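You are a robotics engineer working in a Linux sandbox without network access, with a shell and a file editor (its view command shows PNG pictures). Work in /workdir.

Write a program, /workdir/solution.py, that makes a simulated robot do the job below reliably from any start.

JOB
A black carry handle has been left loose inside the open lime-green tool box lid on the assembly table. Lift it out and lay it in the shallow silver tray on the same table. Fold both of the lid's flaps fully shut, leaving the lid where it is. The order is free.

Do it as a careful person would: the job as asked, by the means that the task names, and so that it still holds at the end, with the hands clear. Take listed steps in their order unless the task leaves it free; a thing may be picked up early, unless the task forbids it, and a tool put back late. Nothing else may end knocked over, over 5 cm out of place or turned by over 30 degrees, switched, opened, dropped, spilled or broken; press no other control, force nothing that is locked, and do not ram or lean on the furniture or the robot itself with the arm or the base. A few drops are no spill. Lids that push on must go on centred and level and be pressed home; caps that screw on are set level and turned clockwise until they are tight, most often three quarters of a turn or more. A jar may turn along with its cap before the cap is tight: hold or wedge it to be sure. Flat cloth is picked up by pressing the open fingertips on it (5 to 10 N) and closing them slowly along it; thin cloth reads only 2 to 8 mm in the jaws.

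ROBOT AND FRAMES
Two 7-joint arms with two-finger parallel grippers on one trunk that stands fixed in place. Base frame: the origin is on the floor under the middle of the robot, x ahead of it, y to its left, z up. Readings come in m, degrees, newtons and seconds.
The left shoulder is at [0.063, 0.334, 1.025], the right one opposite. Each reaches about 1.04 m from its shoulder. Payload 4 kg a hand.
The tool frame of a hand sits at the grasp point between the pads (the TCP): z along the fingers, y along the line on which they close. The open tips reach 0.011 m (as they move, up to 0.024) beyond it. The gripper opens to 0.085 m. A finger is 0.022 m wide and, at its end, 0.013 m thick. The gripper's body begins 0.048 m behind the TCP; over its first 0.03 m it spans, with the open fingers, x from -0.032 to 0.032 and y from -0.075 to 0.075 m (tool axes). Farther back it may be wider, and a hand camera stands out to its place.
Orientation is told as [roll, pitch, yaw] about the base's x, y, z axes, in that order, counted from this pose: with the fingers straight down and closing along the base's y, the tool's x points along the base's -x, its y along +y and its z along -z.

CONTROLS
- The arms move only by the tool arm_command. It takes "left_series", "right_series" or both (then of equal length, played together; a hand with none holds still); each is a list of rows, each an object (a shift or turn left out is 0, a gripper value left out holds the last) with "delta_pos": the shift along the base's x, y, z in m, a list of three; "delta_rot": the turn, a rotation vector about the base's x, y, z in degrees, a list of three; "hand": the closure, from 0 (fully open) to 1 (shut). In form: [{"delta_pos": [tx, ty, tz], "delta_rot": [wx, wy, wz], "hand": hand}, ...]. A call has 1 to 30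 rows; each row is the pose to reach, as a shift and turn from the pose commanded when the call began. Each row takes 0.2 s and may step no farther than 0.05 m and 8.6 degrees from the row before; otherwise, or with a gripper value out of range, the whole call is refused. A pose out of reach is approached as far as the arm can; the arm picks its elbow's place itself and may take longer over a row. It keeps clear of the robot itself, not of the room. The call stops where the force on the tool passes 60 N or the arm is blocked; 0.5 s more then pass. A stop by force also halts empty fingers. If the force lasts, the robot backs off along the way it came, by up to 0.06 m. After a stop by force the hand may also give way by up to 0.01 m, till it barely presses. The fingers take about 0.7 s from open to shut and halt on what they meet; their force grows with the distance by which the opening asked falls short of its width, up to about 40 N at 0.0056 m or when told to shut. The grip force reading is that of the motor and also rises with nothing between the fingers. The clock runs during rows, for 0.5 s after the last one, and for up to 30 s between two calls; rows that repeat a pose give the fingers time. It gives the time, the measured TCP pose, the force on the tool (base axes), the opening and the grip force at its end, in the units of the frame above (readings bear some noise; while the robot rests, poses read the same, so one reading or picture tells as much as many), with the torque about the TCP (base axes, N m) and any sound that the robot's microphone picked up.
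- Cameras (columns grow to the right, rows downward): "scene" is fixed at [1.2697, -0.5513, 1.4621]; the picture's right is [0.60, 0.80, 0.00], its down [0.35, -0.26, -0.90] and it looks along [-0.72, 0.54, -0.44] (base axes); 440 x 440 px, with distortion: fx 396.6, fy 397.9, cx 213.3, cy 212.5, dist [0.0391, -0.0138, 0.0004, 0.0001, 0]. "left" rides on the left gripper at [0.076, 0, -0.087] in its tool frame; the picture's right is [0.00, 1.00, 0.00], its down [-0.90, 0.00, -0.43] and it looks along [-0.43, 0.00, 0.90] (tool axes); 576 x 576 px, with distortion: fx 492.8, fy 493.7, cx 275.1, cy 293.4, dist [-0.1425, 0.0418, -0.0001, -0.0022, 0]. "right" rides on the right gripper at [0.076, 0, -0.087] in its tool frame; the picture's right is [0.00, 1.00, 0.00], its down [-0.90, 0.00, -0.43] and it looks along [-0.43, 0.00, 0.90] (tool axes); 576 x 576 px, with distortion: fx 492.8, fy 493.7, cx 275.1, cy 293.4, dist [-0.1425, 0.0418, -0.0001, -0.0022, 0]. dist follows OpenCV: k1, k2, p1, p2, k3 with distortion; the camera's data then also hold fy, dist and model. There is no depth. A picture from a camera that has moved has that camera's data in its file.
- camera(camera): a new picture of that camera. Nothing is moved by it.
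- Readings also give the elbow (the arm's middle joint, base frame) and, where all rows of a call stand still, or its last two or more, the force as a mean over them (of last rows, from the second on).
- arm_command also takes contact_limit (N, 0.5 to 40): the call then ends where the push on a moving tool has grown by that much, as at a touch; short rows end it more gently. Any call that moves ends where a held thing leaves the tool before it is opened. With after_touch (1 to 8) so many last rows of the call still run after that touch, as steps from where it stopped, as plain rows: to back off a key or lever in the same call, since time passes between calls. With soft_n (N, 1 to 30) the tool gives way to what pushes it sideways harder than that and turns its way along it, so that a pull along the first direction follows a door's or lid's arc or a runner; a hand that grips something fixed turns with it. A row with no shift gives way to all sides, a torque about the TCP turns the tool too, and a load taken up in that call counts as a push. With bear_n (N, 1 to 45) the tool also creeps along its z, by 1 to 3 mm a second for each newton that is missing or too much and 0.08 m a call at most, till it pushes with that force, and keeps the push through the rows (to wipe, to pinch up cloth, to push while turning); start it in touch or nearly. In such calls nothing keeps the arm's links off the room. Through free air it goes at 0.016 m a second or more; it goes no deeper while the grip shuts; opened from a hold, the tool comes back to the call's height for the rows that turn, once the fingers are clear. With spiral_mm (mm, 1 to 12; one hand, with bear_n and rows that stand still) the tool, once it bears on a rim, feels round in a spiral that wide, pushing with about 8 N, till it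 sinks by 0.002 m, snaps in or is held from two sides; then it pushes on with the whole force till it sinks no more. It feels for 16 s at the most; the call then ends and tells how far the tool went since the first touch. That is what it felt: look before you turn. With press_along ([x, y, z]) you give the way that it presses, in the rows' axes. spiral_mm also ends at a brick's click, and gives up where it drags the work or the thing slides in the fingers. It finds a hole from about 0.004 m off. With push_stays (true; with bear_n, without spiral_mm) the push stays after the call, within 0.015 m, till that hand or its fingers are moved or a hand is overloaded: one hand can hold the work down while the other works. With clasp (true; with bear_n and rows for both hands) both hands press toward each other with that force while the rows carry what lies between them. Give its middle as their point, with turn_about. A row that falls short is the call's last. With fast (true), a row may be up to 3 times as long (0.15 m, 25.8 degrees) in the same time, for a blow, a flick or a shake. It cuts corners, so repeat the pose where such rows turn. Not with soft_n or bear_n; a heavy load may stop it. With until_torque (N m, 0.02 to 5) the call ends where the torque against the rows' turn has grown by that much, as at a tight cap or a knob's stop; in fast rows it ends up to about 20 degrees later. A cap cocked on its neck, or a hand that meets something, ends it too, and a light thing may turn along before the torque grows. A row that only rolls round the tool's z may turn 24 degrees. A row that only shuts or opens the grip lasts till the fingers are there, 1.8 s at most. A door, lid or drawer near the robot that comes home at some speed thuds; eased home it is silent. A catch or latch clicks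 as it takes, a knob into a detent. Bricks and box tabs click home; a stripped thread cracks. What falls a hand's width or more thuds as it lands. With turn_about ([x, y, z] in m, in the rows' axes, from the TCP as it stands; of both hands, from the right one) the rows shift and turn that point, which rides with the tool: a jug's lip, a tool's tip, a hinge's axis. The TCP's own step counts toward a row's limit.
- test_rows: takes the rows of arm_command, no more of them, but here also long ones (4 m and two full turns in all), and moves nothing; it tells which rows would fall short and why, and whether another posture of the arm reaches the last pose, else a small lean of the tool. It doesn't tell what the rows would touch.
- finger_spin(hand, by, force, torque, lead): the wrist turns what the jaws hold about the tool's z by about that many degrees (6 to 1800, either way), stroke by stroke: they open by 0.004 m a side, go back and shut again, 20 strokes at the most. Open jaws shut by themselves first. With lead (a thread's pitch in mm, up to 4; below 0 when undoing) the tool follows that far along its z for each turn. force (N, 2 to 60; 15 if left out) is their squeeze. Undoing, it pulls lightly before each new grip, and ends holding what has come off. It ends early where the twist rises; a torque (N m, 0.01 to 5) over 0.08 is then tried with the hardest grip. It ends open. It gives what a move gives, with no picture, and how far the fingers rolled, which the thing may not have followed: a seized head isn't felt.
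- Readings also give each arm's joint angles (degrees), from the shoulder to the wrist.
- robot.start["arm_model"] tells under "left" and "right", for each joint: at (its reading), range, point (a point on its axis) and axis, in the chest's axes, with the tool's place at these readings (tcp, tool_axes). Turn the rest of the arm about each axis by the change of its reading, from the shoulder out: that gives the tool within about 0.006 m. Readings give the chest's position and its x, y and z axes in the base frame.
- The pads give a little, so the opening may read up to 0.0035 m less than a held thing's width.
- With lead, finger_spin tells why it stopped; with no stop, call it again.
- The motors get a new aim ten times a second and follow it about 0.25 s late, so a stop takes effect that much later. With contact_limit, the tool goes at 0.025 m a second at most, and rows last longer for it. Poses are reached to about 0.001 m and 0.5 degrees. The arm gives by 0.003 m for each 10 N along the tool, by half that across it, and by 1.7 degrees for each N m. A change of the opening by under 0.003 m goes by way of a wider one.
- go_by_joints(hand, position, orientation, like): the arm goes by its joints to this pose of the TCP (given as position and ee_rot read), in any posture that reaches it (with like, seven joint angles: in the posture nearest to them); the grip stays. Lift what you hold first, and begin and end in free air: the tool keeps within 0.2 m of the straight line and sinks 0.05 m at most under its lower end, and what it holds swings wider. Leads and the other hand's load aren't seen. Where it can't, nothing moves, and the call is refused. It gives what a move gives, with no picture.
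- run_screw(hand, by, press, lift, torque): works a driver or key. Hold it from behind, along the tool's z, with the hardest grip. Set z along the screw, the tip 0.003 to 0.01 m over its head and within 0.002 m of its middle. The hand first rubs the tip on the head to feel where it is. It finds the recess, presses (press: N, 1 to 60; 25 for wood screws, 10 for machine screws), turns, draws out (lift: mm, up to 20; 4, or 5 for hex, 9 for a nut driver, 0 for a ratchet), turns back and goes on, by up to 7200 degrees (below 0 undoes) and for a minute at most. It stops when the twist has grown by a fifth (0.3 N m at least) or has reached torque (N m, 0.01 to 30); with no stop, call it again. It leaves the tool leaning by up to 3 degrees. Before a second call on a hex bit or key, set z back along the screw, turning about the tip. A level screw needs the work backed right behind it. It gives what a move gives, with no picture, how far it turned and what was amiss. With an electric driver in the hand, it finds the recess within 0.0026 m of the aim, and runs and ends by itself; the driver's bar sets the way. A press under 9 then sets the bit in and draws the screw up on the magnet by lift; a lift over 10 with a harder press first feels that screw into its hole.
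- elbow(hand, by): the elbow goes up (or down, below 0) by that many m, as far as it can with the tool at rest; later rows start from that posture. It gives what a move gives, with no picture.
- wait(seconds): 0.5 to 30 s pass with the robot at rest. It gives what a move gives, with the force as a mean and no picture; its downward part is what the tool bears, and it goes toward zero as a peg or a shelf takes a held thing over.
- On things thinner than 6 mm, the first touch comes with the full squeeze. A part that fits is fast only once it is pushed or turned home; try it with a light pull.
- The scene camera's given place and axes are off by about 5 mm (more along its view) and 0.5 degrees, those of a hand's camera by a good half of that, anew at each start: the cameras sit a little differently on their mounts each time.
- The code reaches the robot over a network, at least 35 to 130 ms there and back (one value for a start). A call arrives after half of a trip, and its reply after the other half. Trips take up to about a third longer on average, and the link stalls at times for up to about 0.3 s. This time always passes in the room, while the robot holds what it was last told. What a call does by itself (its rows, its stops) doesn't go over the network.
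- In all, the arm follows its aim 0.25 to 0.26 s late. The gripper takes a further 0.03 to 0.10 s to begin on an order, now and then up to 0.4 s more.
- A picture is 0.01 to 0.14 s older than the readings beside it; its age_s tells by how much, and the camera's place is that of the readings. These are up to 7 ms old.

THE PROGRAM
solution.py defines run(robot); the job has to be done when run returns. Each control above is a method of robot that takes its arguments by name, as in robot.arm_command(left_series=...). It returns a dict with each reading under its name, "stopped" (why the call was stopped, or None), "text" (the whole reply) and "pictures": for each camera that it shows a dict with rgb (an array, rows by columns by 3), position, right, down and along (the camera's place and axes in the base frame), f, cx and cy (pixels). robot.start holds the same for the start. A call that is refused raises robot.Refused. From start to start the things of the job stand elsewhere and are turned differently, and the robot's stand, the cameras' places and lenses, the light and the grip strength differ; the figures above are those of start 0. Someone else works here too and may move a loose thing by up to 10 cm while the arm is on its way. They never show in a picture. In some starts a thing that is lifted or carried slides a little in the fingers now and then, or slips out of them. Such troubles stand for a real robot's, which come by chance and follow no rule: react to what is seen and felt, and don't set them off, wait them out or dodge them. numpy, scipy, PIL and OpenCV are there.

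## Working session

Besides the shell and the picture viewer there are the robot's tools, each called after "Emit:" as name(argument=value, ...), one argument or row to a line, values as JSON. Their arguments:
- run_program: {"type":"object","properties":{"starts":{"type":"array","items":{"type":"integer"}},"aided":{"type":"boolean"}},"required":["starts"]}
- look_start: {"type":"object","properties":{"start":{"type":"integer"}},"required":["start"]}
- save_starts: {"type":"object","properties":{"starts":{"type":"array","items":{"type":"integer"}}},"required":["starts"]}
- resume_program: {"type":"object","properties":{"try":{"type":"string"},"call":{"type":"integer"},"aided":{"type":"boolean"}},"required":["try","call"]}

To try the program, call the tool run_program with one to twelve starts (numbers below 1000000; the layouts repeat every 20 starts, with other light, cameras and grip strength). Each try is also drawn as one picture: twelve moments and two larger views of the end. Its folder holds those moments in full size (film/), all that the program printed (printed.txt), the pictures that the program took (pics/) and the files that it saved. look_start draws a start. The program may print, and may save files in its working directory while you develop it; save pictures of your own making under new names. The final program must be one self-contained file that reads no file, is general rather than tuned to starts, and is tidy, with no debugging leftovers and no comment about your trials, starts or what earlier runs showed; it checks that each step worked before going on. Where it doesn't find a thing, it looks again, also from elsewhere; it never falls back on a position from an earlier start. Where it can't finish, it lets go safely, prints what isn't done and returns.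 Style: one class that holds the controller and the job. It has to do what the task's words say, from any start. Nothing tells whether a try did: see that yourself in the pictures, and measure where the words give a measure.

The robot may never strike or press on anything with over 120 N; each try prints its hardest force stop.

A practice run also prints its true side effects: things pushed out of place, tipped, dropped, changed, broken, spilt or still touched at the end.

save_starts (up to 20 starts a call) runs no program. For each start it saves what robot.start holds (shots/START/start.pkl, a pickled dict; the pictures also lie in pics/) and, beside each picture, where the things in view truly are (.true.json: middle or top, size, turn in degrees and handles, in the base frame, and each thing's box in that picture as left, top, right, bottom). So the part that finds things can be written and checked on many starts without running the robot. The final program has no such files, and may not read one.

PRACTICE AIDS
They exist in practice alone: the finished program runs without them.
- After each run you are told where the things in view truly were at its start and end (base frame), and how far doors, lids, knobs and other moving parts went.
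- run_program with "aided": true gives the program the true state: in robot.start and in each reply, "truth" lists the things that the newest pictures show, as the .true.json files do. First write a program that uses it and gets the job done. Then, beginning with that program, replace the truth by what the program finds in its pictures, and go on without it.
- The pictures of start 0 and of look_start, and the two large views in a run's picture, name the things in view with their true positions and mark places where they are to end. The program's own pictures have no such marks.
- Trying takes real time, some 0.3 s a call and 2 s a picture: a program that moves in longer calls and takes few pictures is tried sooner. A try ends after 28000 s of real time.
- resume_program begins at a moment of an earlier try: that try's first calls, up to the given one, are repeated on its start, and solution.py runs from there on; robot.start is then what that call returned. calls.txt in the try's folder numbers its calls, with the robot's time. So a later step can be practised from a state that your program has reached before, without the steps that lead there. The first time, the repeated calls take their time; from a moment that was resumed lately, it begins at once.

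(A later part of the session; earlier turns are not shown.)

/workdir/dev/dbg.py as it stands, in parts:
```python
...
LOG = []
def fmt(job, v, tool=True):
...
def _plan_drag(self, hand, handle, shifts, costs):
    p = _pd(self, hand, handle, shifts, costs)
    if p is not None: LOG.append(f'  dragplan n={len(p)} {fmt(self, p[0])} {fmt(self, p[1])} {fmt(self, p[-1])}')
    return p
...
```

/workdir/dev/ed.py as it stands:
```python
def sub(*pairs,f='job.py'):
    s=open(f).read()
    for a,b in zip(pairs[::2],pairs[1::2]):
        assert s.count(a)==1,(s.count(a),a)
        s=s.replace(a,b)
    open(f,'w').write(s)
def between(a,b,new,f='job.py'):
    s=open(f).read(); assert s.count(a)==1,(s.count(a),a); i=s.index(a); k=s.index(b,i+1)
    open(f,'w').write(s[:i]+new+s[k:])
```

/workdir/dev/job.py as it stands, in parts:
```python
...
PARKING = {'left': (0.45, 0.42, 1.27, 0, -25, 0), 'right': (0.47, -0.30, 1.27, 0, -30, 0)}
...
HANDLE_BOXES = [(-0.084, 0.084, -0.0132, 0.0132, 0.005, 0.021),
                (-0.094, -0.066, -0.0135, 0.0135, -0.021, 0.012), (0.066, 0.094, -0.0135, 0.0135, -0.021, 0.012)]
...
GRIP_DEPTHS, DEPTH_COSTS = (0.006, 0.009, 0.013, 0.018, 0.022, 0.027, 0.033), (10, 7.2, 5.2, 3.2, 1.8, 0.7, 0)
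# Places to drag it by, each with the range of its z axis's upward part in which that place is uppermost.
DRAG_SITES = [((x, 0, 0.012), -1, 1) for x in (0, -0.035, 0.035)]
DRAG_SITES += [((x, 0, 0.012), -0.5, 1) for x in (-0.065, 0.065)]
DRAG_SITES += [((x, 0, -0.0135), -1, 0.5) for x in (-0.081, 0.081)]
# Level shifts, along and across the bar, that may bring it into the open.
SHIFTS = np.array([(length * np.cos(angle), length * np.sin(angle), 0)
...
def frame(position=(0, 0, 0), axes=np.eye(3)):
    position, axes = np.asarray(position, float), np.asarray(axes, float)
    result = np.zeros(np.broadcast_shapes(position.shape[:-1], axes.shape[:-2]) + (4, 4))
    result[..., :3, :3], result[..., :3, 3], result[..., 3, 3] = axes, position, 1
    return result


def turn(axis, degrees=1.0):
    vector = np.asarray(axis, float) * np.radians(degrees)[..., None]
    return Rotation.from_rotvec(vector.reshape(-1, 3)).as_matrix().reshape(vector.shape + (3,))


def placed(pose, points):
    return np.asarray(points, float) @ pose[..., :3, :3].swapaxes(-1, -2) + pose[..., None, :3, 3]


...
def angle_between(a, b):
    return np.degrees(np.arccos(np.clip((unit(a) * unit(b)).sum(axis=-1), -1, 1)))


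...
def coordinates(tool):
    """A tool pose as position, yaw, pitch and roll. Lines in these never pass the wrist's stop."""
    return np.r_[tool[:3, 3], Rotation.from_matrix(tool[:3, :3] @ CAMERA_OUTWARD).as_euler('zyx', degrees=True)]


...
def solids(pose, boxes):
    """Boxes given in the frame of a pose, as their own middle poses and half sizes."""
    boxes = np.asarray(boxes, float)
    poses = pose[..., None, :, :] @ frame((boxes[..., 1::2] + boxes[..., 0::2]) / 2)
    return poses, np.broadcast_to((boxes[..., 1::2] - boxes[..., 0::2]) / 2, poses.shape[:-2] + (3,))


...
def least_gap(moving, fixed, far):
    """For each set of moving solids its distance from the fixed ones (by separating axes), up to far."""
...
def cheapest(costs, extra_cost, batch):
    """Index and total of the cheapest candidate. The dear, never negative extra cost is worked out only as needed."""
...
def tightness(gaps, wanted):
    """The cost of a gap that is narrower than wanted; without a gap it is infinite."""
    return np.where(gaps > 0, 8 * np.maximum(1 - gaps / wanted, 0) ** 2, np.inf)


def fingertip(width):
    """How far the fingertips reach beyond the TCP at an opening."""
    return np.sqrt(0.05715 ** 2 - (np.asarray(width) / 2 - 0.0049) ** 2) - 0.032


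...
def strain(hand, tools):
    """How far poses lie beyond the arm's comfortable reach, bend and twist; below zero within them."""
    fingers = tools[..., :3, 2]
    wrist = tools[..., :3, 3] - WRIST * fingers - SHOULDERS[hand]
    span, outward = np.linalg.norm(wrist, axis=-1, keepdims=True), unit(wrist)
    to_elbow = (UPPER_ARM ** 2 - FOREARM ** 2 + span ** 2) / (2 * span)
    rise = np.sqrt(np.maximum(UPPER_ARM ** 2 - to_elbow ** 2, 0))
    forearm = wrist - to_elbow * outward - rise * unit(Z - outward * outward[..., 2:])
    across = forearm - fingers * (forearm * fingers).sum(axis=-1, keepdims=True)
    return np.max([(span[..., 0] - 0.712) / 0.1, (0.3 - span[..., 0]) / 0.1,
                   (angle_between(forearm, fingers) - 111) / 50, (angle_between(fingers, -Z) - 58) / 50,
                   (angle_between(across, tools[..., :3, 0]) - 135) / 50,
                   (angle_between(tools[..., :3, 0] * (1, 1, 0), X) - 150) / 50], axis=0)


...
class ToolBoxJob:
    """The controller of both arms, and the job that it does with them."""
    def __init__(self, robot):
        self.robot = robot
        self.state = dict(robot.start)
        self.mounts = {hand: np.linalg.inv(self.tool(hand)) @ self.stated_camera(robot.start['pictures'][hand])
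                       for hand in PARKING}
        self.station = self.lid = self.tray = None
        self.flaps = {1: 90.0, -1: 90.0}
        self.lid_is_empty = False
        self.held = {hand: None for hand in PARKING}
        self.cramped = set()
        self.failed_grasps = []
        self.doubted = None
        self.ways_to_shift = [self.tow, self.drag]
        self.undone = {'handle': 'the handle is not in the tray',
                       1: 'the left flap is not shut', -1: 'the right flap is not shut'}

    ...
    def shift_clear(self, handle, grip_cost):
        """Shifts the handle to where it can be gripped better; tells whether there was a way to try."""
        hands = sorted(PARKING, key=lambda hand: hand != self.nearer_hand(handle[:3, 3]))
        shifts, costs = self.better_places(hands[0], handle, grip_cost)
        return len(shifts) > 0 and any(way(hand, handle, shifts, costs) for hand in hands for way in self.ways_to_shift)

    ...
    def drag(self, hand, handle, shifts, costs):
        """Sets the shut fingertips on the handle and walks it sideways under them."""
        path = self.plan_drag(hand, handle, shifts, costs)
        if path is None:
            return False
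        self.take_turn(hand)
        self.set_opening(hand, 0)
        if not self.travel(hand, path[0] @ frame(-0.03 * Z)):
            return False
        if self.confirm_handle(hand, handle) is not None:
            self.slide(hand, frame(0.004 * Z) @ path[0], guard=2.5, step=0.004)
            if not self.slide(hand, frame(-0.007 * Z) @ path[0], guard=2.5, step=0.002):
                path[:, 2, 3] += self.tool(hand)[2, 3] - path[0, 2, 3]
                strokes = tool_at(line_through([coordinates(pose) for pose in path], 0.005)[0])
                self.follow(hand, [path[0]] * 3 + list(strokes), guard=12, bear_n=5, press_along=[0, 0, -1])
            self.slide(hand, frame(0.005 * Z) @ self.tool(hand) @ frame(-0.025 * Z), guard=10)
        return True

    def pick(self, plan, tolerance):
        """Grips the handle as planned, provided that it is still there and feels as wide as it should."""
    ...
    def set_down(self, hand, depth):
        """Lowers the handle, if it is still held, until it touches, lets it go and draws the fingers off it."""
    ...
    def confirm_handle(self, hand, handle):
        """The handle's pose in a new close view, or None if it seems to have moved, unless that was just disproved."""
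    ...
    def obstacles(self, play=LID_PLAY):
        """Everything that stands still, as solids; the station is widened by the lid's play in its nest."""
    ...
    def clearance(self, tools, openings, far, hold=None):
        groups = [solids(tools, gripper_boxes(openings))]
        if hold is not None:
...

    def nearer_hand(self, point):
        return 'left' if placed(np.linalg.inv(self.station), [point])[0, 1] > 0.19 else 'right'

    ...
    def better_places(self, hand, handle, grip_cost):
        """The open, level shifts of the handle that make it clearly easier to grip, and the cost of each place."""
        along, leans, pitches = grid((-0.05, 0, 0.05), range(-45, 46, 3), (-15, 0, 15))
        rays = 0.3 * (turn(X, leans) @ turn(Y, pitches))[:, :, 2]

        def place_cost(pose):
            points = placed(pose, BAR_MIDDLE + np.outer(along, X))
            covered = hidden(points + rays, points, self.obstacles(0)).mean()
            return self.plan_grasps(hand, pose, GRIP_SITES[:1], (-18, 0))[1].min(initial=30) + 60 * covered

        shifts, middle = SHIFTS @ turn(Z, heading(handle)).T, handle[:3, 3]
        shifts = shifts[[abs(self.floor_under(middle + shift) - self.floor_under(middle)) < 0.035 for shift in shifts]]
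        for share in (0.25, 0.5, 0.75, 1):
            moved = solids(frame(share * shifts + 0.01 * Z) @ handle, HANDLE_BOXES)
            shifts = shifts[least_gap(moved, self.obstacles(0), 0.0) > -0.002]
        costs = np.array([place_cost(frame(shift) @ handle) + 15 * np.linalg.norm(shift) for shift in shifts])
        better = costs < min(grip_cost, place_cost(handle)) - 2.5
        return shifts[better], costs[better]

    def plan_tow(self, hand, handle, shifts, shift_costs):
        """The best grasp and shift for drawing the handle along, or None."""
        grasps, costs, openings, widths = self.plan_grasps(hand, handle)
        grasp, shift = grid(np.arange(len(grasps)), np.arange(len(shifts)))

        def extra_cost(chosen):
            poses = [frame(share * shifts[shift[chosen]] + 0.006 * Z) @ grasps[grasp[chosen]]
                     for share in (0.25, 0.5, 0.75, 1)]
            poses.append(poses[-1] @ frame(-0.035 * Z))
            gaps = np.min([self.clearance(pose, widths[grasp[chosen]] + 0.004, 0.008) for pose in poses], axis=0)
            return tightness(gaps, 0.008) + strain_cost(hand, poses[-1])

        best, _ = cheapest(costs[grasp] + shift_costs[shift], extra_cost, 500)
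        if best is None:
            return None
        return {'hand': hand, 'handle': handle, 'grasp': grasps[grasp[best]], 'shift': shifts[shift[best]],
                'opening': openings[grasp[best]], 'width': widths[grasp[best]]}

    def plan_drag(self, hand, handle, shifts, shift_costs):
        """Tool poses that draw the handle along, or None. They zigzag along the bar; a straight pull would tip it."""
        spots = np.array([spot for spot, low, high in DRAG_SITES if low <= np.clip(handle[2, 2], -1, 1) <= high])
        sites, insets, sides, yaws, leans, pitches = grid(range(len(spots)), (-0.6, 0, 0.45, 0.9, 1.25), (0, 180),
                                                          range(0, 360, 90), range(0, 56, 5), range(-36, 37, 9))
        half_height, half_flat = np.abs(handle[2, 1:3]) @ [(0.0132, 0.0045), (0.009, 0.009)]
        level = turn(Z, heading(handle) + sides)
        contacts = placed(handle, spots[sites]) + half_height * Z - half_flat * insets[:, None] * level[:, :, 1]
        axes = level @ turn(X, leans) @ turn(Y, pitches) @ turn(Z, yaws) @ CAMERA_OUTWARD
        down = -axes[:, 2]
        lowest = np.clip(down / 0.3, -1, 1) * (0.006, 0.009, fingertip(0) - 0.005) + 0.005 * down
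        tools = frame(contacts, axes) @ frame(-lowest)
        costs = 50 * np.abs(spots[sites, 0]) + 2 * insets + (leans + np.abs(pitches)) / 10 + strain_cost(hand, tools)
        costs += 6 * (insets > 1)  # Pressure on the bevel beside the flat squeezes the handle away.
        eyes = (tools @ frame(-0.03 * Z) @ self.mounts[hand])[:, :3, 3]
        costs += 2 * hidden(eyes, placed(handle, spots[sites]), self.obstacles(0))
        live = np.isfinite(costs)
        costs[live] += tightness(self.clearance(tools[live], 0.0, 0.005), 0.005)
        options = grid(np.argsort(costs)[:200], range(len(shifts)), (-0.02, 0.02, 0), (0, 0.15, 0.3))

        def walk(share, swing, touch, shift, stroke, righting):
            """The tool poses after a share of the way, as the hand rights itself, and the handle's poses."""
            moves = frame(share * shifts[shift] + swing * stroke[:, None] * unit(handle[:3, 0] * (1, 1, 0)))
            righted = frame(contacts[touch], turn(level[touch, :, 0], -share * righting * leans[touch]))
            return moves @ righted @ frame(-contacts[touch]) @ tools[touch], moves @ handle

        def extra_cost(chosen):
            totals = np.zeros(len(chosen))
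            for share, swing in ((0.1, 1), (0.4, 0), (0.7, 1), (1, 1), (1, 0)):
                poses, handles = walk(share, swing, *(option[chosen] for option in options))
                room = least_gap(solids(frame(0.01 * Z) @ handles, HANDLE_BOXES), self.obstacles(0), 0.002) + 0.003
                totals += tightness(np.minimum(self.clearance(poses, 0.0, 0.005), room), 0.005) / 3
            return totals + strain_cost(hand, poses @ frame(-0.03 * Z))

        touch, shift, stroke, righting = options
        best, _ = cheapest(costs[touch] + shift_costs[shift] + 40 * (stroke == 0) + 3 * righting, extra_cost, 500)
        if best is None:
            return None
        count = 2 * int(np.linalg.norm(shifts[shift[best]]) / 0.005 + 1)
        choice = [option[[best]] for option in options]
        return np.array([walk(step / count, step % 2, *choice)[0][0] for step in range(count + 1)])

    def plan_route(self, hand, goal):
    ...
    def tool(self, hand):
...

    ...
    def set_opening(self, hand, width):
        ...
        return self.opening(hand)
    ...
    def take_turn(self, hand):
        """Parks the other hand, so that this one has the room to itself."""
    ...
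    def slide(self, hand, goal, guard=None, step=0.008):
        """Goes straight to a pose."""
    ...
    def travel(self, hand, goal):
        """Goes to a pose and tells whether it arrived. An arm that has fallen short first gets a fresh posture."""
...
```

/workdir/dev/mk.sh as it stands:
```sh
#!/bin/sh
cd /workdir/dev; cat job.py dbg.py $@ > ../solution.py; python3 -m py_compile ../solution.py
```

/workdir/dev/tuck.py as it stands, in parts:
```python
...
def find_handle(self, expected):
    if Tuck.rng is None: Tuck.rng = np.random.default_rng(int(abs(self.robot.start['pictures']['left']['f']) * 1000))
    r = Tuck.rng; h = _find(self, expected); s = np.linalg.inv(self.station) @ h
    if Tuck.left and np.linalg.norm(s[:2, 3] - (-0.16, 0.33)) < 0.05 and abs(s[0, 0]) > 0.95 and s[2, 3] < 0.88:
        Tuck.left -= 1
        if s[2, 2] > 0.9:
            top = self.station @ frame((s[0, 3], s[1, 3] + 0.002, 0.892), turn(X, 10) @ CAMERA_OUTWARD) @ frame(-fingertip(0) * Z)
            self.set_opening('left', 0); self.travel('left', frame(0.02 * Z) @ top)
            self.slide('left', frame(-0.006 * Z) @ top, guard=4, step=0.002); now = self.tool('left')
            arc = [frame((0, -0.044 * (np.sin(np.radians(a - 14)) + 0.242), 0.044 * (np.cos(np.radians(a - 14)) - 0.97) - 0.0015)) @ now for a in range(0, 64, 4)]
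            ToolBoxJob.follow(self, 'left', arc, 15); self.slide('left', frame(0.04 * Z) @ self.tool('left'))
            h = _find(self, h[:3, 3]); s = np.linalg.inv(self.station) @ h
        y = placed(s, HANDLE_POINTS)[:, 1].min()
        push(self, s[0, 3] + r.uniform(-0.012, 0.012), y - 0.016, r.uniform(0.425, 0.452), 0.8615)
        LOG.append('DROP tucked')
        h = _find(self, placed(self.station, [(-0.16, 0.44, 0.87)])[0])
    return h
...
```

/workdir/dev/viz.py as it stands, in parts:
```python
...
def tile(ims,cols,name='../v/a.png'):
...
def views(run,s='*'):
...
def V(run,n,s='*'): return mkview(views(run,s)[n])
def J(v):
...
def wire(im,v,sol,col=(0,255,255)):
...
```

Emit:
run_program(
  starts=[190,191,193,194],
  aided=true,
)

```text
start 190: the program ran to its end; ended at 442 s after 146 calls; force stops 0; side effects: none; picture: runs/071_start190/film.png
truly, at the start (base frame, m): carry handle middle [0.652, -0.255, 0.97], turned -90.0 degrees; left flap of lid number one middle [0.715, -0.205, 1.03], turned to 91.0 degrees (shut 0.0, open 98.0); right flap of lid number one middle [0.715, -0.453, 1.03], turned to 88.0 degrees (shut 0.0, open 98.0); left closing rod middle [0.548, -0.168, 0.981], turned to -0.0 degrees (shut 0.0, open 80.0); right closing rod middle [0.548, -0.493, 0.981], turned to -0.0 degrees (shut 0.0, open 80.0); right press ram middle [0.678, 0.164, 0.948], slid to 0.0 (shut 0.0, open 0.05); tool box lid number one middle [0.714, -0.329, 0.967], turned -90.0 degrees
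truly, at the end (base frame, m): carry handle middle [0.536, 0.138, 0.865], turned 109.0 degrees; left flap of lid number one middle [0.715, -0.251, 0.986], turned to -0.0 degrees (shut 0.0, open 98.0); right flap of lid number one middle [0.715, -0.41, 0.986], turned to -0.0 degrees (shut 0.0, open 98.0); right press ram middle [0.678, 0.164, 0.948], slid to 0.0 (shut 0.0, open 0.05); left closing rod middle [0.548, -0.168, 0.981], turned to -0.0 degrees (shut 0.0, open 80.0); right closing rod middle [0.548, -0.493, 0.981], turned to -0.0 degrees (shut 0.0, open 80.0); tool box lid number one middle [0.714, -0.329, 0.967], turned -90.0 degrees
truly, parts that move: left flap of lid number one turns from 0 (shut) to 98 (open) degrees: 91 at the start, -0 to 91.3 on the way, -0 at the end; right flap of lid number one turns from 0 (shut) to 98 (open) degrees: 88 at the start, -0 to 88 on the way, -0 at the end; left closing rod turns from 0 (shut) to 80 (open) degrees: -0 at the start, -0 to -0 on the way, -0 at the end; right closing rod turns from 0 (shut) to 80 (open) degrees: -0 at the start, -0 to -0 on the way, -0 at the end; right press ram slides from 0 (shut) to 50 (open) mm: 0 at the start, 0 to 0 on the way, 0 at the end; left press ram slides from 0 (shut) to 50 (open) mm: 0 at the start, 0 to 0 on the way, 0 at the end
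Stopped: there is no room to grip the handle.

start 191: the program ran to its end; ended at 288 s after 106 calls; force stops 0; side effects: none; picture: runs/071_start191/film.png
truly, at the start (base frame, m): carry handle middle [0.69, -0.155, 0.97], turned -90.0 degrees; left flap of lid number one middle [0.753, -0.105, 1.03], turned to 91.0 degrees (shut 0.0, open 98.0); right flap of lid number one middle [0.753, -0.353, 1.03], turned to 88.0 degrees (shut 0.0, open 98.0); left closing rod middle [0.598, -0.068, 0.981], turned to -0.0 degrees (shut 0.0, open 80.0); right closing rod middle [0.598, -0.393, 0.981], turned to -0.0 degrees (shut 0.0, open 80.0)
truly, at the end (base frame, m): carry handle middle [0.583, 0.247, 0.865], turned 96.0 degrees; left flap of lid number one middle [0.753, -0.151, 0.986], turned to -0.0 degrees (shut 0.0, open 98.0); right flap of lid number one middle [0.753, -0.31, 0.986], turned to -0.0 degrees (shut 0.0, open 98.0); left closing rod middle [0.598, -0.068, 0.981], turned to -0.0 degrees (shut 0.0, open 80.0); right press ram middle [0.728, 0.264, 0.948], slid to 0.0 (shut 0.0, open 0.05); right closing rod middle [0.598, -0.393, 0.981], turned to -0.0 degrees (shut 0.0, open 80.0); tool box lid number one middle [0.752, -0.229, 0.967], turned -90.0 degrees
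truly, parts that move: left flap of lid number one turns from 0 (shut) to 98 (open) degrees: 91 at the start, -0 to 91 on the way, -0 at the end; right flap of lid number one turns from 0 (shut) to 98 (open) degrees: 88 at the start, -0 to 88.1 on the way, -0 at the end; left closing rod turns from 0 (shut) to 80 (open) degrees: -0 at the start, -0 to -0 on the way, -0 at the end; right closing rod turns from 0 (shut) to 80 (open) degrees: -0 at the start, -0 to -0 on the way, -0 at the end; left press ram slides from 0 (shut) to 50 (open) mm: 0 at the start, 0 to 0 on the way, 0 at the end; right press ram slides from 0 (shut) to 50 (open) mm: 0 at the start, 0 to 0 on the way, 0 at the end
Stopped: there is no room to grip the handle.

start 193: the program ran to its end; ended at 878 s after 252 calls; force stops 0; side effects: none; picture: runs/071_start193/film.png
truly, at the start (base frame, m): carry handle middle [0.69, -0.255, 0.97], turned -90.0 degrees; weighing tray top [0.559, 0.51, 0.854], turned 141.0 degrees; left flap of lid number one middle [0.753, -0.205, 1.03], turned to 91.0 degrees (shut 0.0, open 98.0); right flap of lid number one middle [0.753, -0.453, 1.03], turned to 88.0 degrees (shut 0.0, open 98.0); left closing rod middle [0.598, -0.168, 0.981], turned to -0.0 degrees (shut 0.0, open 80.0); right closing rod middle [0.598, -0.493, 0.981], turned to -0.0 degrees (shut 0.0, open 80.0)
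truly, at the end (base frame, m): carry handle middle [0.559, 0.507, 0.868], turned -129.0 degrees; weighing tray top [0.559, 0.51, 0.854], turned 141.0 degrees; left flap of lid number one middle [0.753, -0.251, 0.986], turned to -0.0 degrees (shut 0.0, open 98.0); right flap of lid number one middle [0.753, -0.411, 0.986], turned to -0.0 degrees (shut 0.0, open 98.0); weighing tray middle [0.559, 0.51, 0.858], turned 141.0 degrees; left press ram middle [0.745, 0.63, 0.95], slid to 0.0 (shut 0.0, open 0.05); left closing rod middle [0.598, -0.168, 0.981], turned to -0.0 degrees (shut 0.0, open 80.0); right press ram middle [0.728, 0.164, 0.948], slid to 0.0 (shut 0.0, open 0.05); right closing rod middle [0.598, -0.493, 0.981], turned to -0.0 degrees (shut 0.0, open 80.0); tool box lid number one middle [0.752, -0.33, 0.967], turned -90.0 degrees
truly, parts that move: left flap of lid number one turns from 0 (shut) to 98 (open) degrees: 91 at the start, -0 to 92.2 on the way, -0 at the end; right flap of lid number one turns from 0 (shut) to 98 (open) degrees: 88 at the start, -0 to 88.1 on the way, -0 at the end; left closing rod turns from 0 (shut) to 80 (open) degrees: -0 at the start, -0 to -0 on the way, -0 at the end; right closing rod turns from 0 (shut) to 80 (open) degrees: -0 at the start, -0 to -0 on the way, -0 at the end; left press ram slides from 0 (shut) to 50 (open) mm: 0 at the start, 0 to 0 on the way, 0 at the end; right press ram slides from 0 (shut) to 50 (open) mm: 0 at the start, 0 to 0 on the way, 0 at the end

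start 194: the program ran to its end; ended at 818 s after 247 calls; force stops 0; side effects: none; picture: runs/071_start194/film.png
truly, at the start (base frame, m): carry handle middle [0.69, -0.205, 0.97], turned -90.0 degrees; weighing tray top [0.615, 0.514, 0.854], turned -149.0 degrees; left flap of lid number one middle [0.753, -0.155, 1.03], turned to 91.0 degrees (shut 0.0, open 98.0); right flap of lid number one middle [0.753, -0.403, 1.03], turned to 88.0 degrees (shut 0.0, open 98.0); left closing rod middle [0.598, -0.118, 0.981], turned to -0.0 degrees (shut 0.0, open 80.0); right closing rod middle [0.598, -0.443, 0.981], turned to -0.0 degrees (shut 0.0, open 80.0); right press ram middle [0.728, 0.214, 0.948], slid to 0.0 (shut 0.0, open 0.05)
truly, at the end (base frame, m): carry handle middle [0.612, 0.523, 0.868], turned 121.0 degrees; weighing tray top [0.615, 0.514, 0.854], turned -149.0 degrees; left flap of lid number one middle [0.754, -0.2, 0.986], turned to -0.0 degrees (shut 0.0, open 98.0); right flap of lid number one middle [0.754, -0.359, 0.986], turned to -0.0 degrees (shut 0.0, open 98.0); weighing tray middle [0.615, 0.514, 0.858], turned -149.0 degrees; left press ram middle [0.745, 0.68, 0.95], slid to 0.0 (shut 0.0, open 0.05); right press ram middle [0.728, 0.214, 0.948], slid to 0.0 (shut 0.0, open 0.05); right closing rod middle [0.598, -0.443, 0.981], turned to -0.0 degrees (shut 0.0, open 80.0); left closing rod middle [0.598, -0.118, 0.981], turned to -0.0 degrees (shut 0.0, open 80.0); tool box lid number one middle [0.752, -0.279, 0.967], turned -90.0 degrees
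truly, parts that move: left flap of lid number one turns from 0 (shut) to 98 (open) degrees: 91 at the start, -0 to 91 on the way, -0 at the end; right flap of lid number one turns from 0 (shut) to 98 (open) degrees: 88 at the start, -0 to 88 on the way, -0 at the end; left closing rod turns from 0 (shut) to 80 (open) degrees: -0 at the start, -0 to -0 on the way, -0 at the end; right closing rod turns from 0 (shut) to 80 (open) degrees: -0 at the start, -0 to -0 on the way, -0 at the end; right press ram slides from 0 (shut) to 50 (open) mm: 0 at the start, 0 to 0 on the way, 0 at the end; left press ram slides from 0 (shut) to 50 (open) mm: 0 at the start, 0 to 0 on the way, 0 at the end
```

```bash
cd /workdir; ./tk 071
```

```text
190 
   TUCKED (-0.179,0.468,0.86 r90 y28 q.59) FAIL Stopped: there is no room to grip the handle.
191 
   TUCKED (-0.166,0.477,0.86 r90 y14 q.68) flap flap (-0.166,0.478,0.86 r90 y14 q.67) FAIL Stopped: there is no room to grip the handle.
193 
   TUCKED (-0.161,0.450,0.86 r-90 y1 q.78) flap flap (-0.161,0.450,0.86 r-90 y1 q.77) CUT drag#115 (-0.172,0.438,0.86 r-90 y14 q.69) CUT drag#135 (-0.179,0.439,0.86 r-90 y18 q.63) full drag#159 (-0.158,0.369,0.86 r-90 y14 q.70) 
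   TUCKED (-0.168,0.427,0.86 r-90 y24 q.71) CUT drag#190 (-0.170,0.416,0.86 r-90 y32 q.74) pick (-0.190,0.328,0.86 r90 y0 q.76) pick (-0.194,0.836,0.87 r-90 y141 q.74) OK 
194 
   TUCKED (-0.163,0.475,0.86 r90 y6 q.56) flap flap (-0.164,0.476,0.86 r90 y6 q.64) CUT drag#120 (-0.151,0.446,0.86 r90 y6 q.67) full drag#149 (-0.141,0.377,0.86 r90 y4 q.83) pick (-0.160,0.326,0.86 r90 y0 q.72) 
   TUCKED (-0.170,0.457,0.86 r90 y13 q.61) full drag#203 (-0.165,0.420,0.86 r90 y17 q.70) pick (-0.138,0.802,0.87 r90 y30 q.72) OK 
```

```bash
cd /workdir; for s in 190 191; do tail -14 runs/071_start$s/log.txt | sed 's/, /,/g' | cut -c1-150; done; grep "dragplan\|dragged" runs/071_start19[34]/log.txt -h | sed 's/, /,/g; s/TRUE.*//' | cut -c1-130; cd dev; python3 - <<'E'
from viz import *
ims=[]
for s in (190,191):
    vs=views(71,s)
    for n in (-2,-1):
        v=V(71,len(vs)+n,s); j=J(v); im=np.uint8(v['rgb'][...,::-1].clip(0,255)).copy()
        P,H=j.obstacles(0); loc=placed(np.linalg.inv(j.station),P[:,:3,3]); k=(loc[:,1]>0.33)&(loc[:,1]<0.6)
        ims.append(wire(im,v,(P[k],H[k])))
tile(ims,2)
E
```

```text
#130 v32 take_posture -> None  [0s]
#132 v33 spot_handle(view32) -> (P[-0.1589,0.3237,0.8635,90.1,-0.0,0.4],P[-0.1622,0.3244,0.875,79.0,-13.0,1.1])  [4s]
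#134 v34 find_handle -> P[-0.1587,0.325,0.8635,90.1,-0.0,0.8] q=0.68 TRUE [-0.1598,0.3252,0.864] yaw 90.0 tilt 94 [8s]
#135 v34 set_opening(left,0) -> 0.000  [0s]
TUCK push True to y=0.447 of 0.447
DROP tucked
way_out 4
#144 v35 spot_handle(view34) -> (P[-0.1787,0.4681,0.8635,90.0,0.0,28.7])  [3s]
#146 v36 find_handle -> P[-0.1786,0.4678,0.8636,90.0,-0.2,28.1] q=0.59 TRUE [-0.1796,0.4682,0.865] yaw 109.0 tilt 94 [8s]
#146 v36 plan_transfer -> None  [15s]
better_places n=0 best=99.0 [1s]
#146 v36 shift_clear -> False  [1s]
RESULT FAIL tucks left 1
end t=442.3 calls=146 undone=['handle'] cpu=152
#99 v20 flap_is_shut(-1) -> True  [0s]
#102 v21 track_tray -> True  [2s]
#102 v21 find_tray -> None P[-0.015,0.8145,0.854,0.0,0.0,174.9] TRUE [-0.0153,0.8142,0.858] yaw 175.0 tilt 0 [2s]
#104 v22 spot_handle(view21) -> (P[-0.1878,0.4484,0.8635,-89.9,-0.0,13.4])  [3s]
#106 v23 find_handle -> P[-0.1661,0.4777,0.8635,90.1,-0.1,14.2] q=0.67 TRUE [-0.1681,0.4776,0.865] yaw 96.0 tilt 94 [5s]
#106 v23 plan_transfer -> None  [11s]
better_places n=5 best=29.6 [6s]
#106 v23 tow -> False  [8s]
#106 v23 drag -> False  [4s]
#106 v23 tow -> False  [2s]
#106 v23 drag -> False  [2s]
#106 v23 shift_clear -> False  [23s]
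RESULT FAIL tucks left 1
end t=287.4 calls=106 undone=['handle'] cpu=103
  dragplan n=31 T[-0.081,0.422,0.901,-90,-27,45] T[-0.061,0.42,0.901,-90,-27,45] T[-0.08,0.358,0.903,-89,-27,32]
  dragged False from T[-0.081,0.422,0.901,-90,-27,45] to T[-0.074,0.408,0.876,-90,-26,43] F=[-3.1,0.0,5.6]
  dragplan n=17 T[-0.087,0.43,0.9,-81,-16,53] T[-0.067,0.433,0.9,-80,-16,53] T[-0.08,0.4,0.903,-78,-18,40]
  dragged False from T[-0.087,0.43,0.904,-81,-16,53] to T[-0.077,0.42,0.875,-79,-17,48] F=[-3.4,0.6,6.4]
  dragplan n=31 T[-0.179,0.436,0.898,-80,6,55] T[-0.159,0.44,0.898,-79,6,55] T[-0.158,0.373,0.9,-78,4,47]
  dragged True from T[-0.179,0.436,0.9,-80,6,55] to T[-0.155,0.373,0.9,-77,4,47] F=[1.7,1.1,4.4]
  dragplan n=17 T[-0.087,0.432,0.901,-73,-18,53] T[-0.104,0.422,0.901,-72,-18,52] T[-0.074,0.403,0.903,-68,-22,42]
  dragged False from T[-0.087,0.432,0.901,-73,-18,53] to T[-0.088,0.418,0.888,-71,-19,49] F=[1.2,-0.2,2.9]
  dragplan n=29 T[-0.161,0.445,0.898,-87,-4,55] T[-0.141,0.445,0.898,-87,-4,55] T[-0.155,0.379,0.9,-86,-5,47]
  dragged False from T[-0.161,0.445,0.898,-87,-4,55] to T[-0.15,0.386,0.875,-86,-5,48] F=[0.1,0.3,1.1]
  dragplan n=31 T[-0.149,0.425,0.899,-86,-4,50] T[-0.129,0.425,0.899,-86,-4,50] T[-0.142,0.362,0.902,-85,-5,36]
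  dragged True from T[-0.149,0.425,0.9,-86,-4,50] to T[-0.14,0.363,0.902,-84,-6,35] F=[2.2,0.3,5.4]
  dragplan n=17 T[-0.166,0.43,0.901,7,2,55] T[-0.146,0.433,0.901,8,2,54] T[-0.159,0.4,0.903,10,-1,39]
  dragged True from T[-0.166,0.43,0.897,7,2,55] to T[-0.159,0.4,0.9,10,0,40] F=[2.0,0.2,4.1]
```

View /workdir/v/a.png

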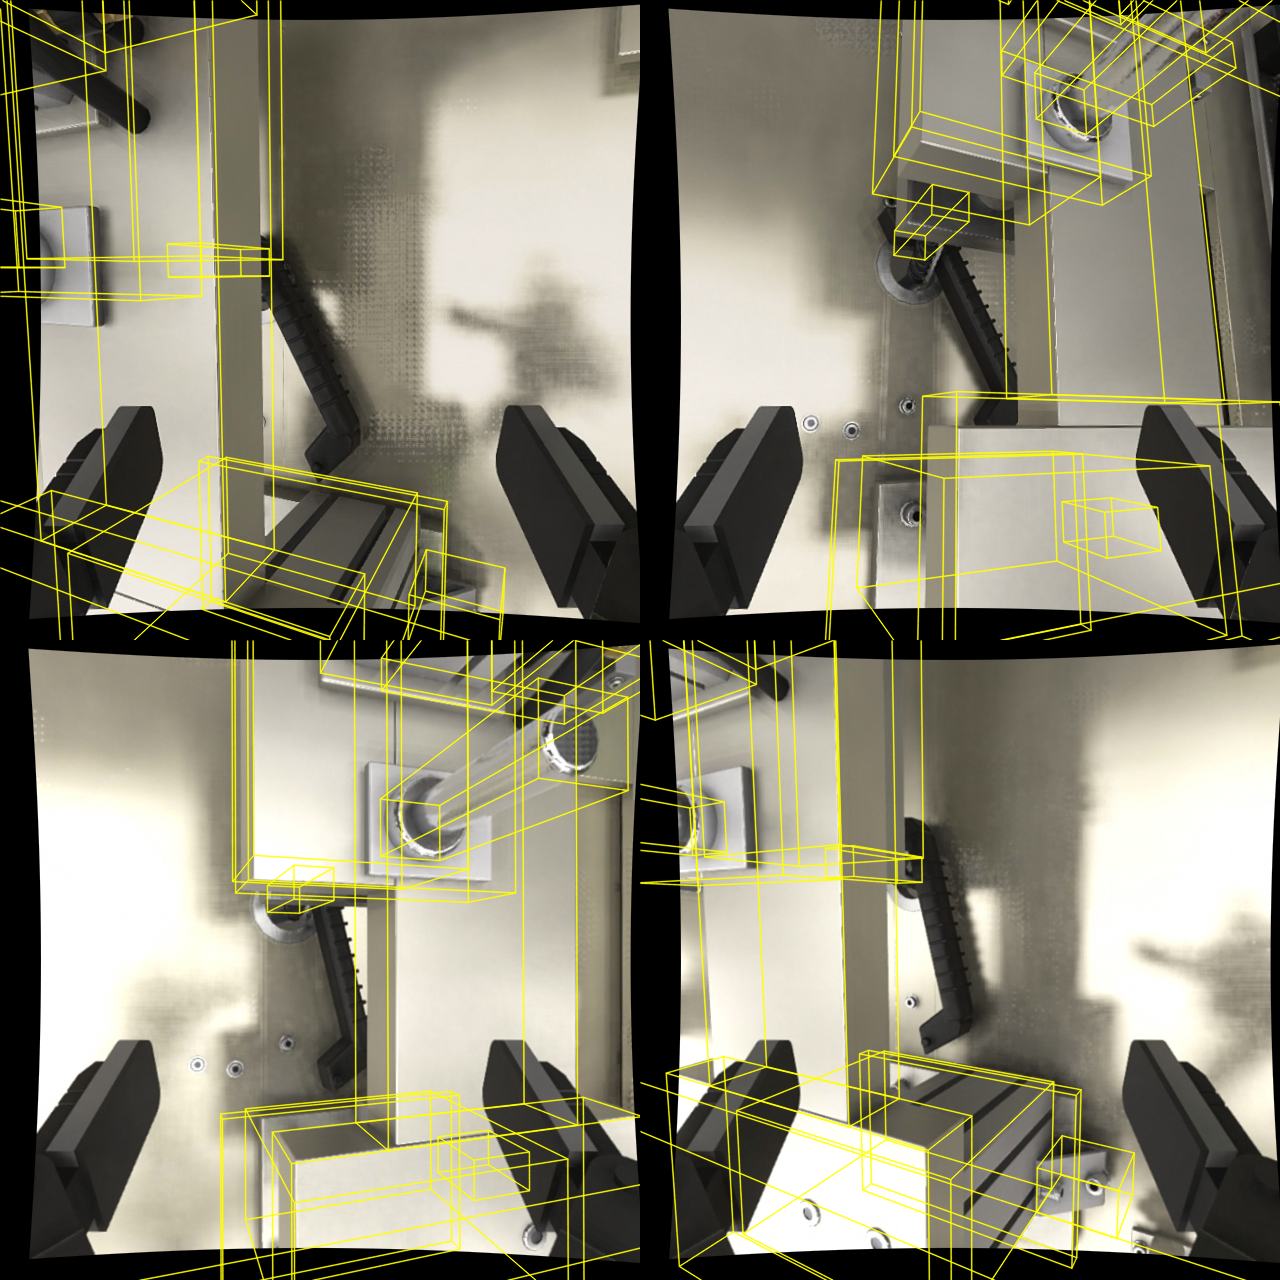

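```bash
cd /workdir/dev; cat > e68.py <<'E'
from ed import *
sub('''# Places to drag it by, each with the range of its z axis's upward part in which that place is uppermost.
DRAG_SITES = [((x, 0, 0.012), -1, 1) for x in (0, -0.035, 0.035)]
DRAG_SITES += [((x, 0, 0.012), -0.5, 1) for x in (-0.065, 0.065)]
DRAG_SITES += [((x, 0, -0.0135), -1, 0.5) for x in (-0.081, 0.081)]
''','''# Places to drag it by: point, cost, and the range of its z axis's upward part in which that place is uppermost.
DRAG_SITES = [((x, 0, 0.012), 50 * abs(x), -1, 1) for x in (0, -0.035, 0.035)]
DRAG_SITES += [((x, 0, 0.012), 3.25, -0.5, 1) for x in (-0.065, 0.065)]
DRAG_SITES += [((x, 0, -0.012), 8, -1, 0.5) for x in (-0.081, 0.081)]
''')
sub('''        spots = np.array([spot for spot, low, high in DRAG_SITES if low <= np.clip(handle[2, 2], -1, 1) <= high])
''','''        uppermost = [site for *site, low, high in DRAG_SITES if low <= np.clip(handle[2, 2], -1, 1) <= high]
        spots, spot_costs = (np.array(column) for column in zip(*uppermost))
''')
sub('''costs = 50 * np.abs(spots[sites, 0]) + 2 * insets''','''costs = spot_costs[sites] + 2 * insets''')
sub('''            moved = solids(frame(share * shifts + 0.01 * Z) @ handle, HANDLE_BOXES)
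            shifts = shifts[least_gap(moved, self.obstacles(0), 0.0) > -0.002]
''','''            shifts = shifts[self.sliding_room(handle, frame(share * shifts)) > 0.001]
''')
sub('''                poses, handles = walk(share, swing, *(option[chosen] for option in options))
                room = least_gap(solids(frame(0.01 * Z) @ handles, HANDLE_BOXES), self.obstacles(0), 0.002) + 0.003
                totals += tightness(np.minimum(self.clearance(poses, 0.0, 0.005), room), 0.005) / 3
''','''                poses, moves = walk(share, swing, *(option[chosen] for option in options))
                gaps = np.minimum(self.clearance(poses, 0.0, 0.005), self.sliding_room(handle, moves))
                totals += tightness(gaps, 0.005) / 3
''')
sub('''as the hand rights itself, and the handle's poses."""''','''as the hand rights itself, and the handle's moves."""''')
sub('''@ tools[touch], moves @ handle
''','''@ tools[touch], moves
''')
sub('''    def nearer_hand(self, point):
''','''    def sliding_room(self, handle, moves):
        """The lying handle's gap after level moves. It may brush things, and overlap the model as far as it does now."""
        poses = frame(0.01 * Z) @ np.concatenate([[handle], moves @ handle])
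        now, *gaps = least_gap(solids(poses, HANDLE_BOXES), self.obstacles(0), 0.002)
        return np.array(gaps) - min(now, 0) + 0.003

    def nearer_hand(self, point):
''')
E
python3 e68.py; awk 'length>120 {print FILENAME": "FNR}' job.py
cat > t72.py <<'E'
from viz import *
import job as M, time, sys
cases=[(190,(-0.1786,0.4678,0.8636),90,28.1),(191,(-0.1661,0.4777,0.8635),90,14.2),(193,(-0.161,0.45,0.8635),-90,1),(193,(-0.172,0.438,0.8635),-90,14),(193,(-0.168,0.427,0.8635),-90,24),(191,(-0.16,0.47,0.8635),-90,5),(191,(-0.18,0.49,0.8635),90,0),(191,(-0.148,0.4765,0.8635),90,13)]
for s,p,roll,yaw in cases[int(sys.argv[1])::2]:
    v=V(71,-1,s); j=J(v); j.flaps={1:0.,-1:0.}
    h=j.station@M.frame(p,M.turn(M.Z,yaw)@M.turn(M.X,roll)); t=time.time()
    sh,c=j.better_places('left',h,np.inf); out=[]
    for hand in ('left','right'):
        path=j.plan_drag(hand,h,sh,c) if len(sh) else None
        if path is None: out.append(None); continue
        T=path[0]; down=-T[2,:3]
        low=np.clip(down/0.3,-1,1)*(0.006,0.009,M.fingertip(0)-0.005)+0.005*down
        loc=M.placed(np.linalg.inv(h)@T,[low])[0]
        out.append((loc.round(4).tolist(),int(M.angle_between(T[:3,2],-M.Z)),(np.linalg.inv(j.station)@path[-1])[:2,3].round(3).tolist()))
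    print(p,roll,yaw,len(sh),out,'%.0fs'%(time.time()-t),flush=True)
E
(OMP_NUM_THREADS=1 python3 t72.py 0 > f1.txt 2>&1 &); OMP_NUM_THREADS=1 python3 t72.py 1; sleep 8; cat f1.txt
```

```text
job.py: 962
(-0.1661, 0.4777, 0.8635) 90 14.2 5 [None, None] 13s
(-0.172, 0.438, 0.8635) -90 14 4 [([0.081, -0.0132, -0.014], 55, [-0.081, 0.401]), ([0.0, -0.0132, 0.008], 55, [-0.155, 0.368])] 15s
(-0.16, 0.47, 0.8635) -90 5 8 [None, None] 19s
(-0.148, 0.4765, 0.8635) 90 13 5 [([-0.035, 0.0132, 0.0176], 55, [-0.161, 0.374]), ([-0.065, 0.0132, 0.014], 55, [-0.19, 0.371])] 20s
(-0.1786, 0.4678, 0.8636) 90 28.1 3 [None, ([-0.065, 0.0132, 0.0161], 55, [-0.192, 0.355])] 16s
(-0.161, 0.45, 0.8635) -90 1 5 [([0.081, -0.0132, -0.0161], 50, [-0.079, 0.36]), ([-0.0, -0.0132, 0.008], 55, [-0.158, 0.344])] 18s
(-0.168, 0.427, 0.8635) -90 24 8 [([0.081, -0.0132, -0.0161], 55, [-0.074, 0.404]), ([-0.035, -0.0132, 0.0147], 54, [-0.229, 0.357])] 23s
(-0.18, 0.49, 0.8635) 90 0 3 [None, None] 17s
```

```bash
cd /workdir/dev; sed -n 962p job.py; cat > t73.py <<'E'
import sys,time,types,numpy as np
from viz import V
import viz
src=open('job.py').read()
src=src.replace("(angle_between(fingers, -Z) - 58) / 50","(angle_between(fingers, -Z) - 72) / 50").replace("range(0, 56, 5), range(-36, 37, 9))","range(0, 71, 5), range(-36, 37, 9))")
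M=types.ModuleType('m'); exec(src,M.__dict__)
cases=[(190,(-0.1786,0.4678,0.8636),90,28.1),(191,(-0.1661,0.4777,0.8635),90,14.2),(193,(-0.161,0.45,0.8635),-90,1),(193,(-0.16,0.49,0.8635),-90,14),(193,(-0.18,0.50,0.8635),90,-10),(191,(-0.16,0.47,0.8635),-90,5),(191,(-0.18,0.49,0.8635),90,0),(191,(-0.148,0.4765,0.8635),90,13)]
for s,p,roll,yaw in cases[int(sys.argv[1])::2]:
    v=V(71,-1,s); j=M.ToolBoxJob(viz._R); d=v['d']; j.lid,j.tray=d['lid'],d['tray']; j.station=j.lid; j.flaps={1:0.,-1:0.}
    h=j.station@M.frame(p,M.turn(M.Z,yaw)@M.turn(M.X,roll)); t=time.time()
    sh,c=j.better_places('left',h,np.inf); out=[]
    for hand in ('left','right'):
        path=j.plan_drag(hand,h,sh,c) if len(sh) else None
        if path is None: out.append(None); continue
        T=path[0]; down=-T[2,:3]
        low=np.clip(down/0.3,-1,1)*(0.006,0.009,M.fingertip(0)-0.005)+0.005*down
        loc=M.placed(np.linalg.inv(h)@T,[low])[0]
        out.append((loc.round(4).tolist(),M.coordinates(T)[3:].round().tolist(),(np.linalg.inv(j.station)@path[-1])[:2,3].round(3).tolist()))
    print(p,roll,yaw,len(sh),out,'%.0fs'%(time.time()-t),flush=True)
E
(OMP_NUM_THREADS=1 python3 t73.py 0 > f1.txt 2>&1 &); OMP_NUM_THREADS=1 python3 t73.py 1; sleep 8; cat f1.txt
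```

```text
        """The lying handle's gap after level moves. It may brush things, and overlap the model as far as it does now."""
(-0.1661, 0.4777, 0.8635) 90 14.2 5 [None, None] 15s
(-0.16, 0.49, 0.8635) -90 14 13 [([-0.0, -0.0132, 0.0093], [7.0, -12.0, -59.0], [-0.191, 0.615]), None] 21s
(-0.16, 0.47, 0.8635) -90 5 8 [([-0.035, -0.0132, 0.014], [2.0, -5.0, -70.0], [-0.221, 0.494]), None] 23s
(-0.148, 0.4765, 0.8635) 90 13 5 [([-0.035, 0.0132, 0.0176], [-83.0, 2.0, 55.0], [-0.161, 0.374]), ([-0.065, 0.0132, 0.014], [-82.0, 20.0, 53.0], [-0.19, 0.371])] 24s
(-0.1786, 0.4678, 0.8636) 90 28.1 3 [None, ([-0.065, 0.0132, 0.0161], [17.0, 23.0, 52.0], [-0.192, 0.355])] 20s
(-0.161, 0.45, 0.8635) -90 1 5 [([0.081, -0.0132, -0.0161], [-89.0, -26.0, 45.0], [-0.079, 0.36]), ([-0.0, -0.0132, 0.008], [1.0, 10.0, 55.0], [-0.158, 0.344])] 22s
(-0.18, 0.5, 0.8635) 90 -10 1 [None, None] 22s
(-0.18, 0.49, 0.8635) 90 0 3 [None, None] 22s
```

```bash
cd /workdir/dev; cat > e69.py <<'E'
from ed import *
sub('''        """The lying handle's gap after level moves. It may brush things, and overlap the model as far as it does now."""
''','''        """The lying handle's gap after level moves. It may brush things, and overlap the model as it does now."""
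''')
sub('''self.ways_to_shift = [self.tow, self.drag]''','''self.ways_to_shift = [(self.plan_tow, self.tow), (self.plan_drag, self.drag)]''')
between('''        hands = sorted(PARKING, key=lambda hand: hand != self.nearer_hand''','''        self.take_turn(hand)
        self.set_opening(hand, 0)
        if not self.travel(hand, path[0]''','''        shifts, costs = self.better_places(self.nearer_hand(handle[:3, 3]), handle, grip_cost)
        for planner, shifter in self.ways_to_shift if len(shifts) else []:
            plans = filter(None, (planner(hand, handle, shifts, costs) for hand in PARKING))
            if any(shifter(plan) for plan in sorted(plans, key=lambda plan: plan['cost'])):
                return True
        return False

    def tow(self, plan):
        """Grips the handle however it can and draws it along just off the floor."""
        hand = plan['hand']
        if self.pick(plan, 0.02):
            raised = frame(0.006 * Z) @ self.tool(hand)
            if self.slide(hand, raised, guard=7):
                self.slide(hand, frame(plan['shift']) @ raised, guard=7)
            self.set_down(hand, 0.05)
        return True

    def drag(self, plan):
        """Sets the shut fingertips on the handle and walks it sideways under them; tells whether it got there."""
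        hand, path = plan['hand'], plan['path']
''')
sub('''        if self.confirm_handle(hand, handle) is not None:
            self.slide(hand, frame(0.004''','''        if self.confirm_handle(hand, plan['handle']) is not None:
            self.slide(hand, frame(0.004''')
sub('''        best, _ = cheapest(costs[grasp] + shift_costs[shift], extra_cost, 500)''','''        best, cost = cheapest(costs[grasp] + shift_costs[shift], extra_cost, 500)''')
sub("""'opening': openings[grasp[best]], 'width': widths[grasp[best]]}""","""'opening': openings[grasp[best]], 'width': widths[grasp[best]], 'cost': cost}""")
sub('''        """Tool poses that draw the handle along, or None. They zigzag along the bar; a straight pull would tip it."""''',
'''        """The best path for dragging the handle, or None. It zigzags along the bar; a straight pull would tip it."""''')
sub('''        best, _ = cheapest(costs[touch] + shift_costs[shift] + 40''','''        best, cost = cheapest(costs[touch] + shift_costs[shift] + 40''')
sub('''        return np.array([walk(step / count, step % 2, *choice)[0][0] for step in range(count + 1)])
''','''        path = np.array([walk(step / count, step % 2, *choice)[0][0] for step in range(count + 1)])
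        return {'hand': hand, 'handle': handle, 'path': path, 'cost': cost}
''')
sub('''walks it sideways under them; tells whether it got there."""''','''walks it sideways under them; tells whether it could try."""''')
sub('''    if p is not None: LOG.append(f'  dragplan n={len(p)} {fmt(self, p[0])} {fmt(self, p[1])} {fmt(self, p[-1])}')''','''    if p is not None: q = p['path']; LOG.append(f"  dragplan {hand} c={p['cost']:.1f} n={len(q)} {fmt(self, q[0])} {fmt(self, q[1])} {fmt(self, q[-1])}")''',f='dbg.py')
E
python3 e69.py; awk 'length>120 {print FILENAME": "FNR}' job.py; sed -n '/def move_handle/,/def pick/p' job.py; python3 -m pyflakes job.py 2>/dev/null; sed -i 's/if s\[2, 2\] > 0.9:/if s[2, 2] > 0.9 and r.uniform() < 0.8:/; s/r.uniform(0.425, 0.452)/r.uniform(0.425, 0.448)/' tuck.py; ./mk.sh tuck.py
```

```text
    def move_handle(self):
        """Finds, picks and lays down the handle until it is seen to lie in the tray."""
        handle, expected, room_made = None, placed(self.lid, [HANDLE_SEARCH[0] + (0.97,)])[0], False
        for attempt in range(20):
            if attempt and self.nearer_hand(expected) == 'right':
                self.find_lid()
            elif attempt:
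                self.find_tray()
            before, handle = handle, self.find_handle(expected)
            expected = handle[:3, 3]
            self.lid_is_empty = abs(placed(np.linalg.inv(self.lid), [expected])[0, 1]) > HINGE_Y
            if self.in_tray(handle):
                del self.undone['handle']
                return
            if same_place(before, handle):
                self.ways_to_shift.reverse()
            plan = self.plan_transfer(handle)
            grip_cost = plan['grip_cost'] if plan else np.inf
            if grip_cost > 10 and self.lid_is_empty and not room_made:
                self.shut_flaps()  # That makes room for the hand beside the lid.
                handle, room_made = None, True
            elif grip_cost > 10 and self.shift_clear(handle, grip_cost):
                continue
            elif plan is None:
                raise RuntimeError('there is no room to grip the handle')
            elif self.pick(plan, 0.007 + 0.002 * len(self.failed_grasps)):
                self.lid_is_empty = True
                expected = self.deliver(plan)
        raise RuntimeError('the handle could not be brought to the tray')

    def shift_clear(self, handle, grip_cost):
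        """Shifts the handle to where it can be gripped better; tells whether there was a way to try."""
        shifts, costs = self.better_places(self.nearer_hand(handle[:3, 3]), handle, grip_cost)
        for planner, shifter in self.ways_to_shift if len(shifts) else []:
            plans = filter(None, (planner(hand, handle, shifts, costs) for hand in PARKING))
            if any(shifter(plan) for plan in sorted(plans, key=lambda plan: plan['cost'])):
                return True
        return False

    def tow(self, plan):
        """Grips the handle however it can and draws it along just off the floor."""
        hand = plan['hand']
        if self.pick(plan, 0.02):
            raised = frame(0.006 * Z) @ self.tool(hand)
            if self.slide(hand, raised, guard=7):
                self.slide(hand, frame(plan['shift']) @ raised, guard=7)
            self.set_down(hand, 0.05)
        return True

    def drag(self, plan):
        """Sets the shut fingertips on the handle and walks it sideways under them; tells whether it could try."""
        hand, path = plan['hand'], plan['path']
        self.take_turn(hand)
        self.set_opening(hand, 0)
        if not self.travel(hand, path[0] @ frame(-0.03 * Z)):
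            return False
        if self.confirm_handle(hand, plan['handle']) is not None:
            self.slide(hand, frame(0.004 * Z) @ path[0], guard=2.5, step=0.004)
            if not self.slide(hand, frame(-0.007 * Z) @ path[0], guard=2.5, step=0.002):
                path[:, 2, 3] += self.tool(hand)[2, 3] - path[0, 2, 3]
                strokes = tool_at(line_through([coordinates(pose) for pose in path], 0.005)[0])
                self.follow(hand, [path[0]] * 3 + list(strokes), guard=12, bear_n=5, press_along=[0, 0, -1])
            self.slide(hand, frame(0.005 * Z) @ self.tool(hand) @ frame(-0.025 * Z), guard=10)
        return True

    def pick(self, plan, tolerance):
```

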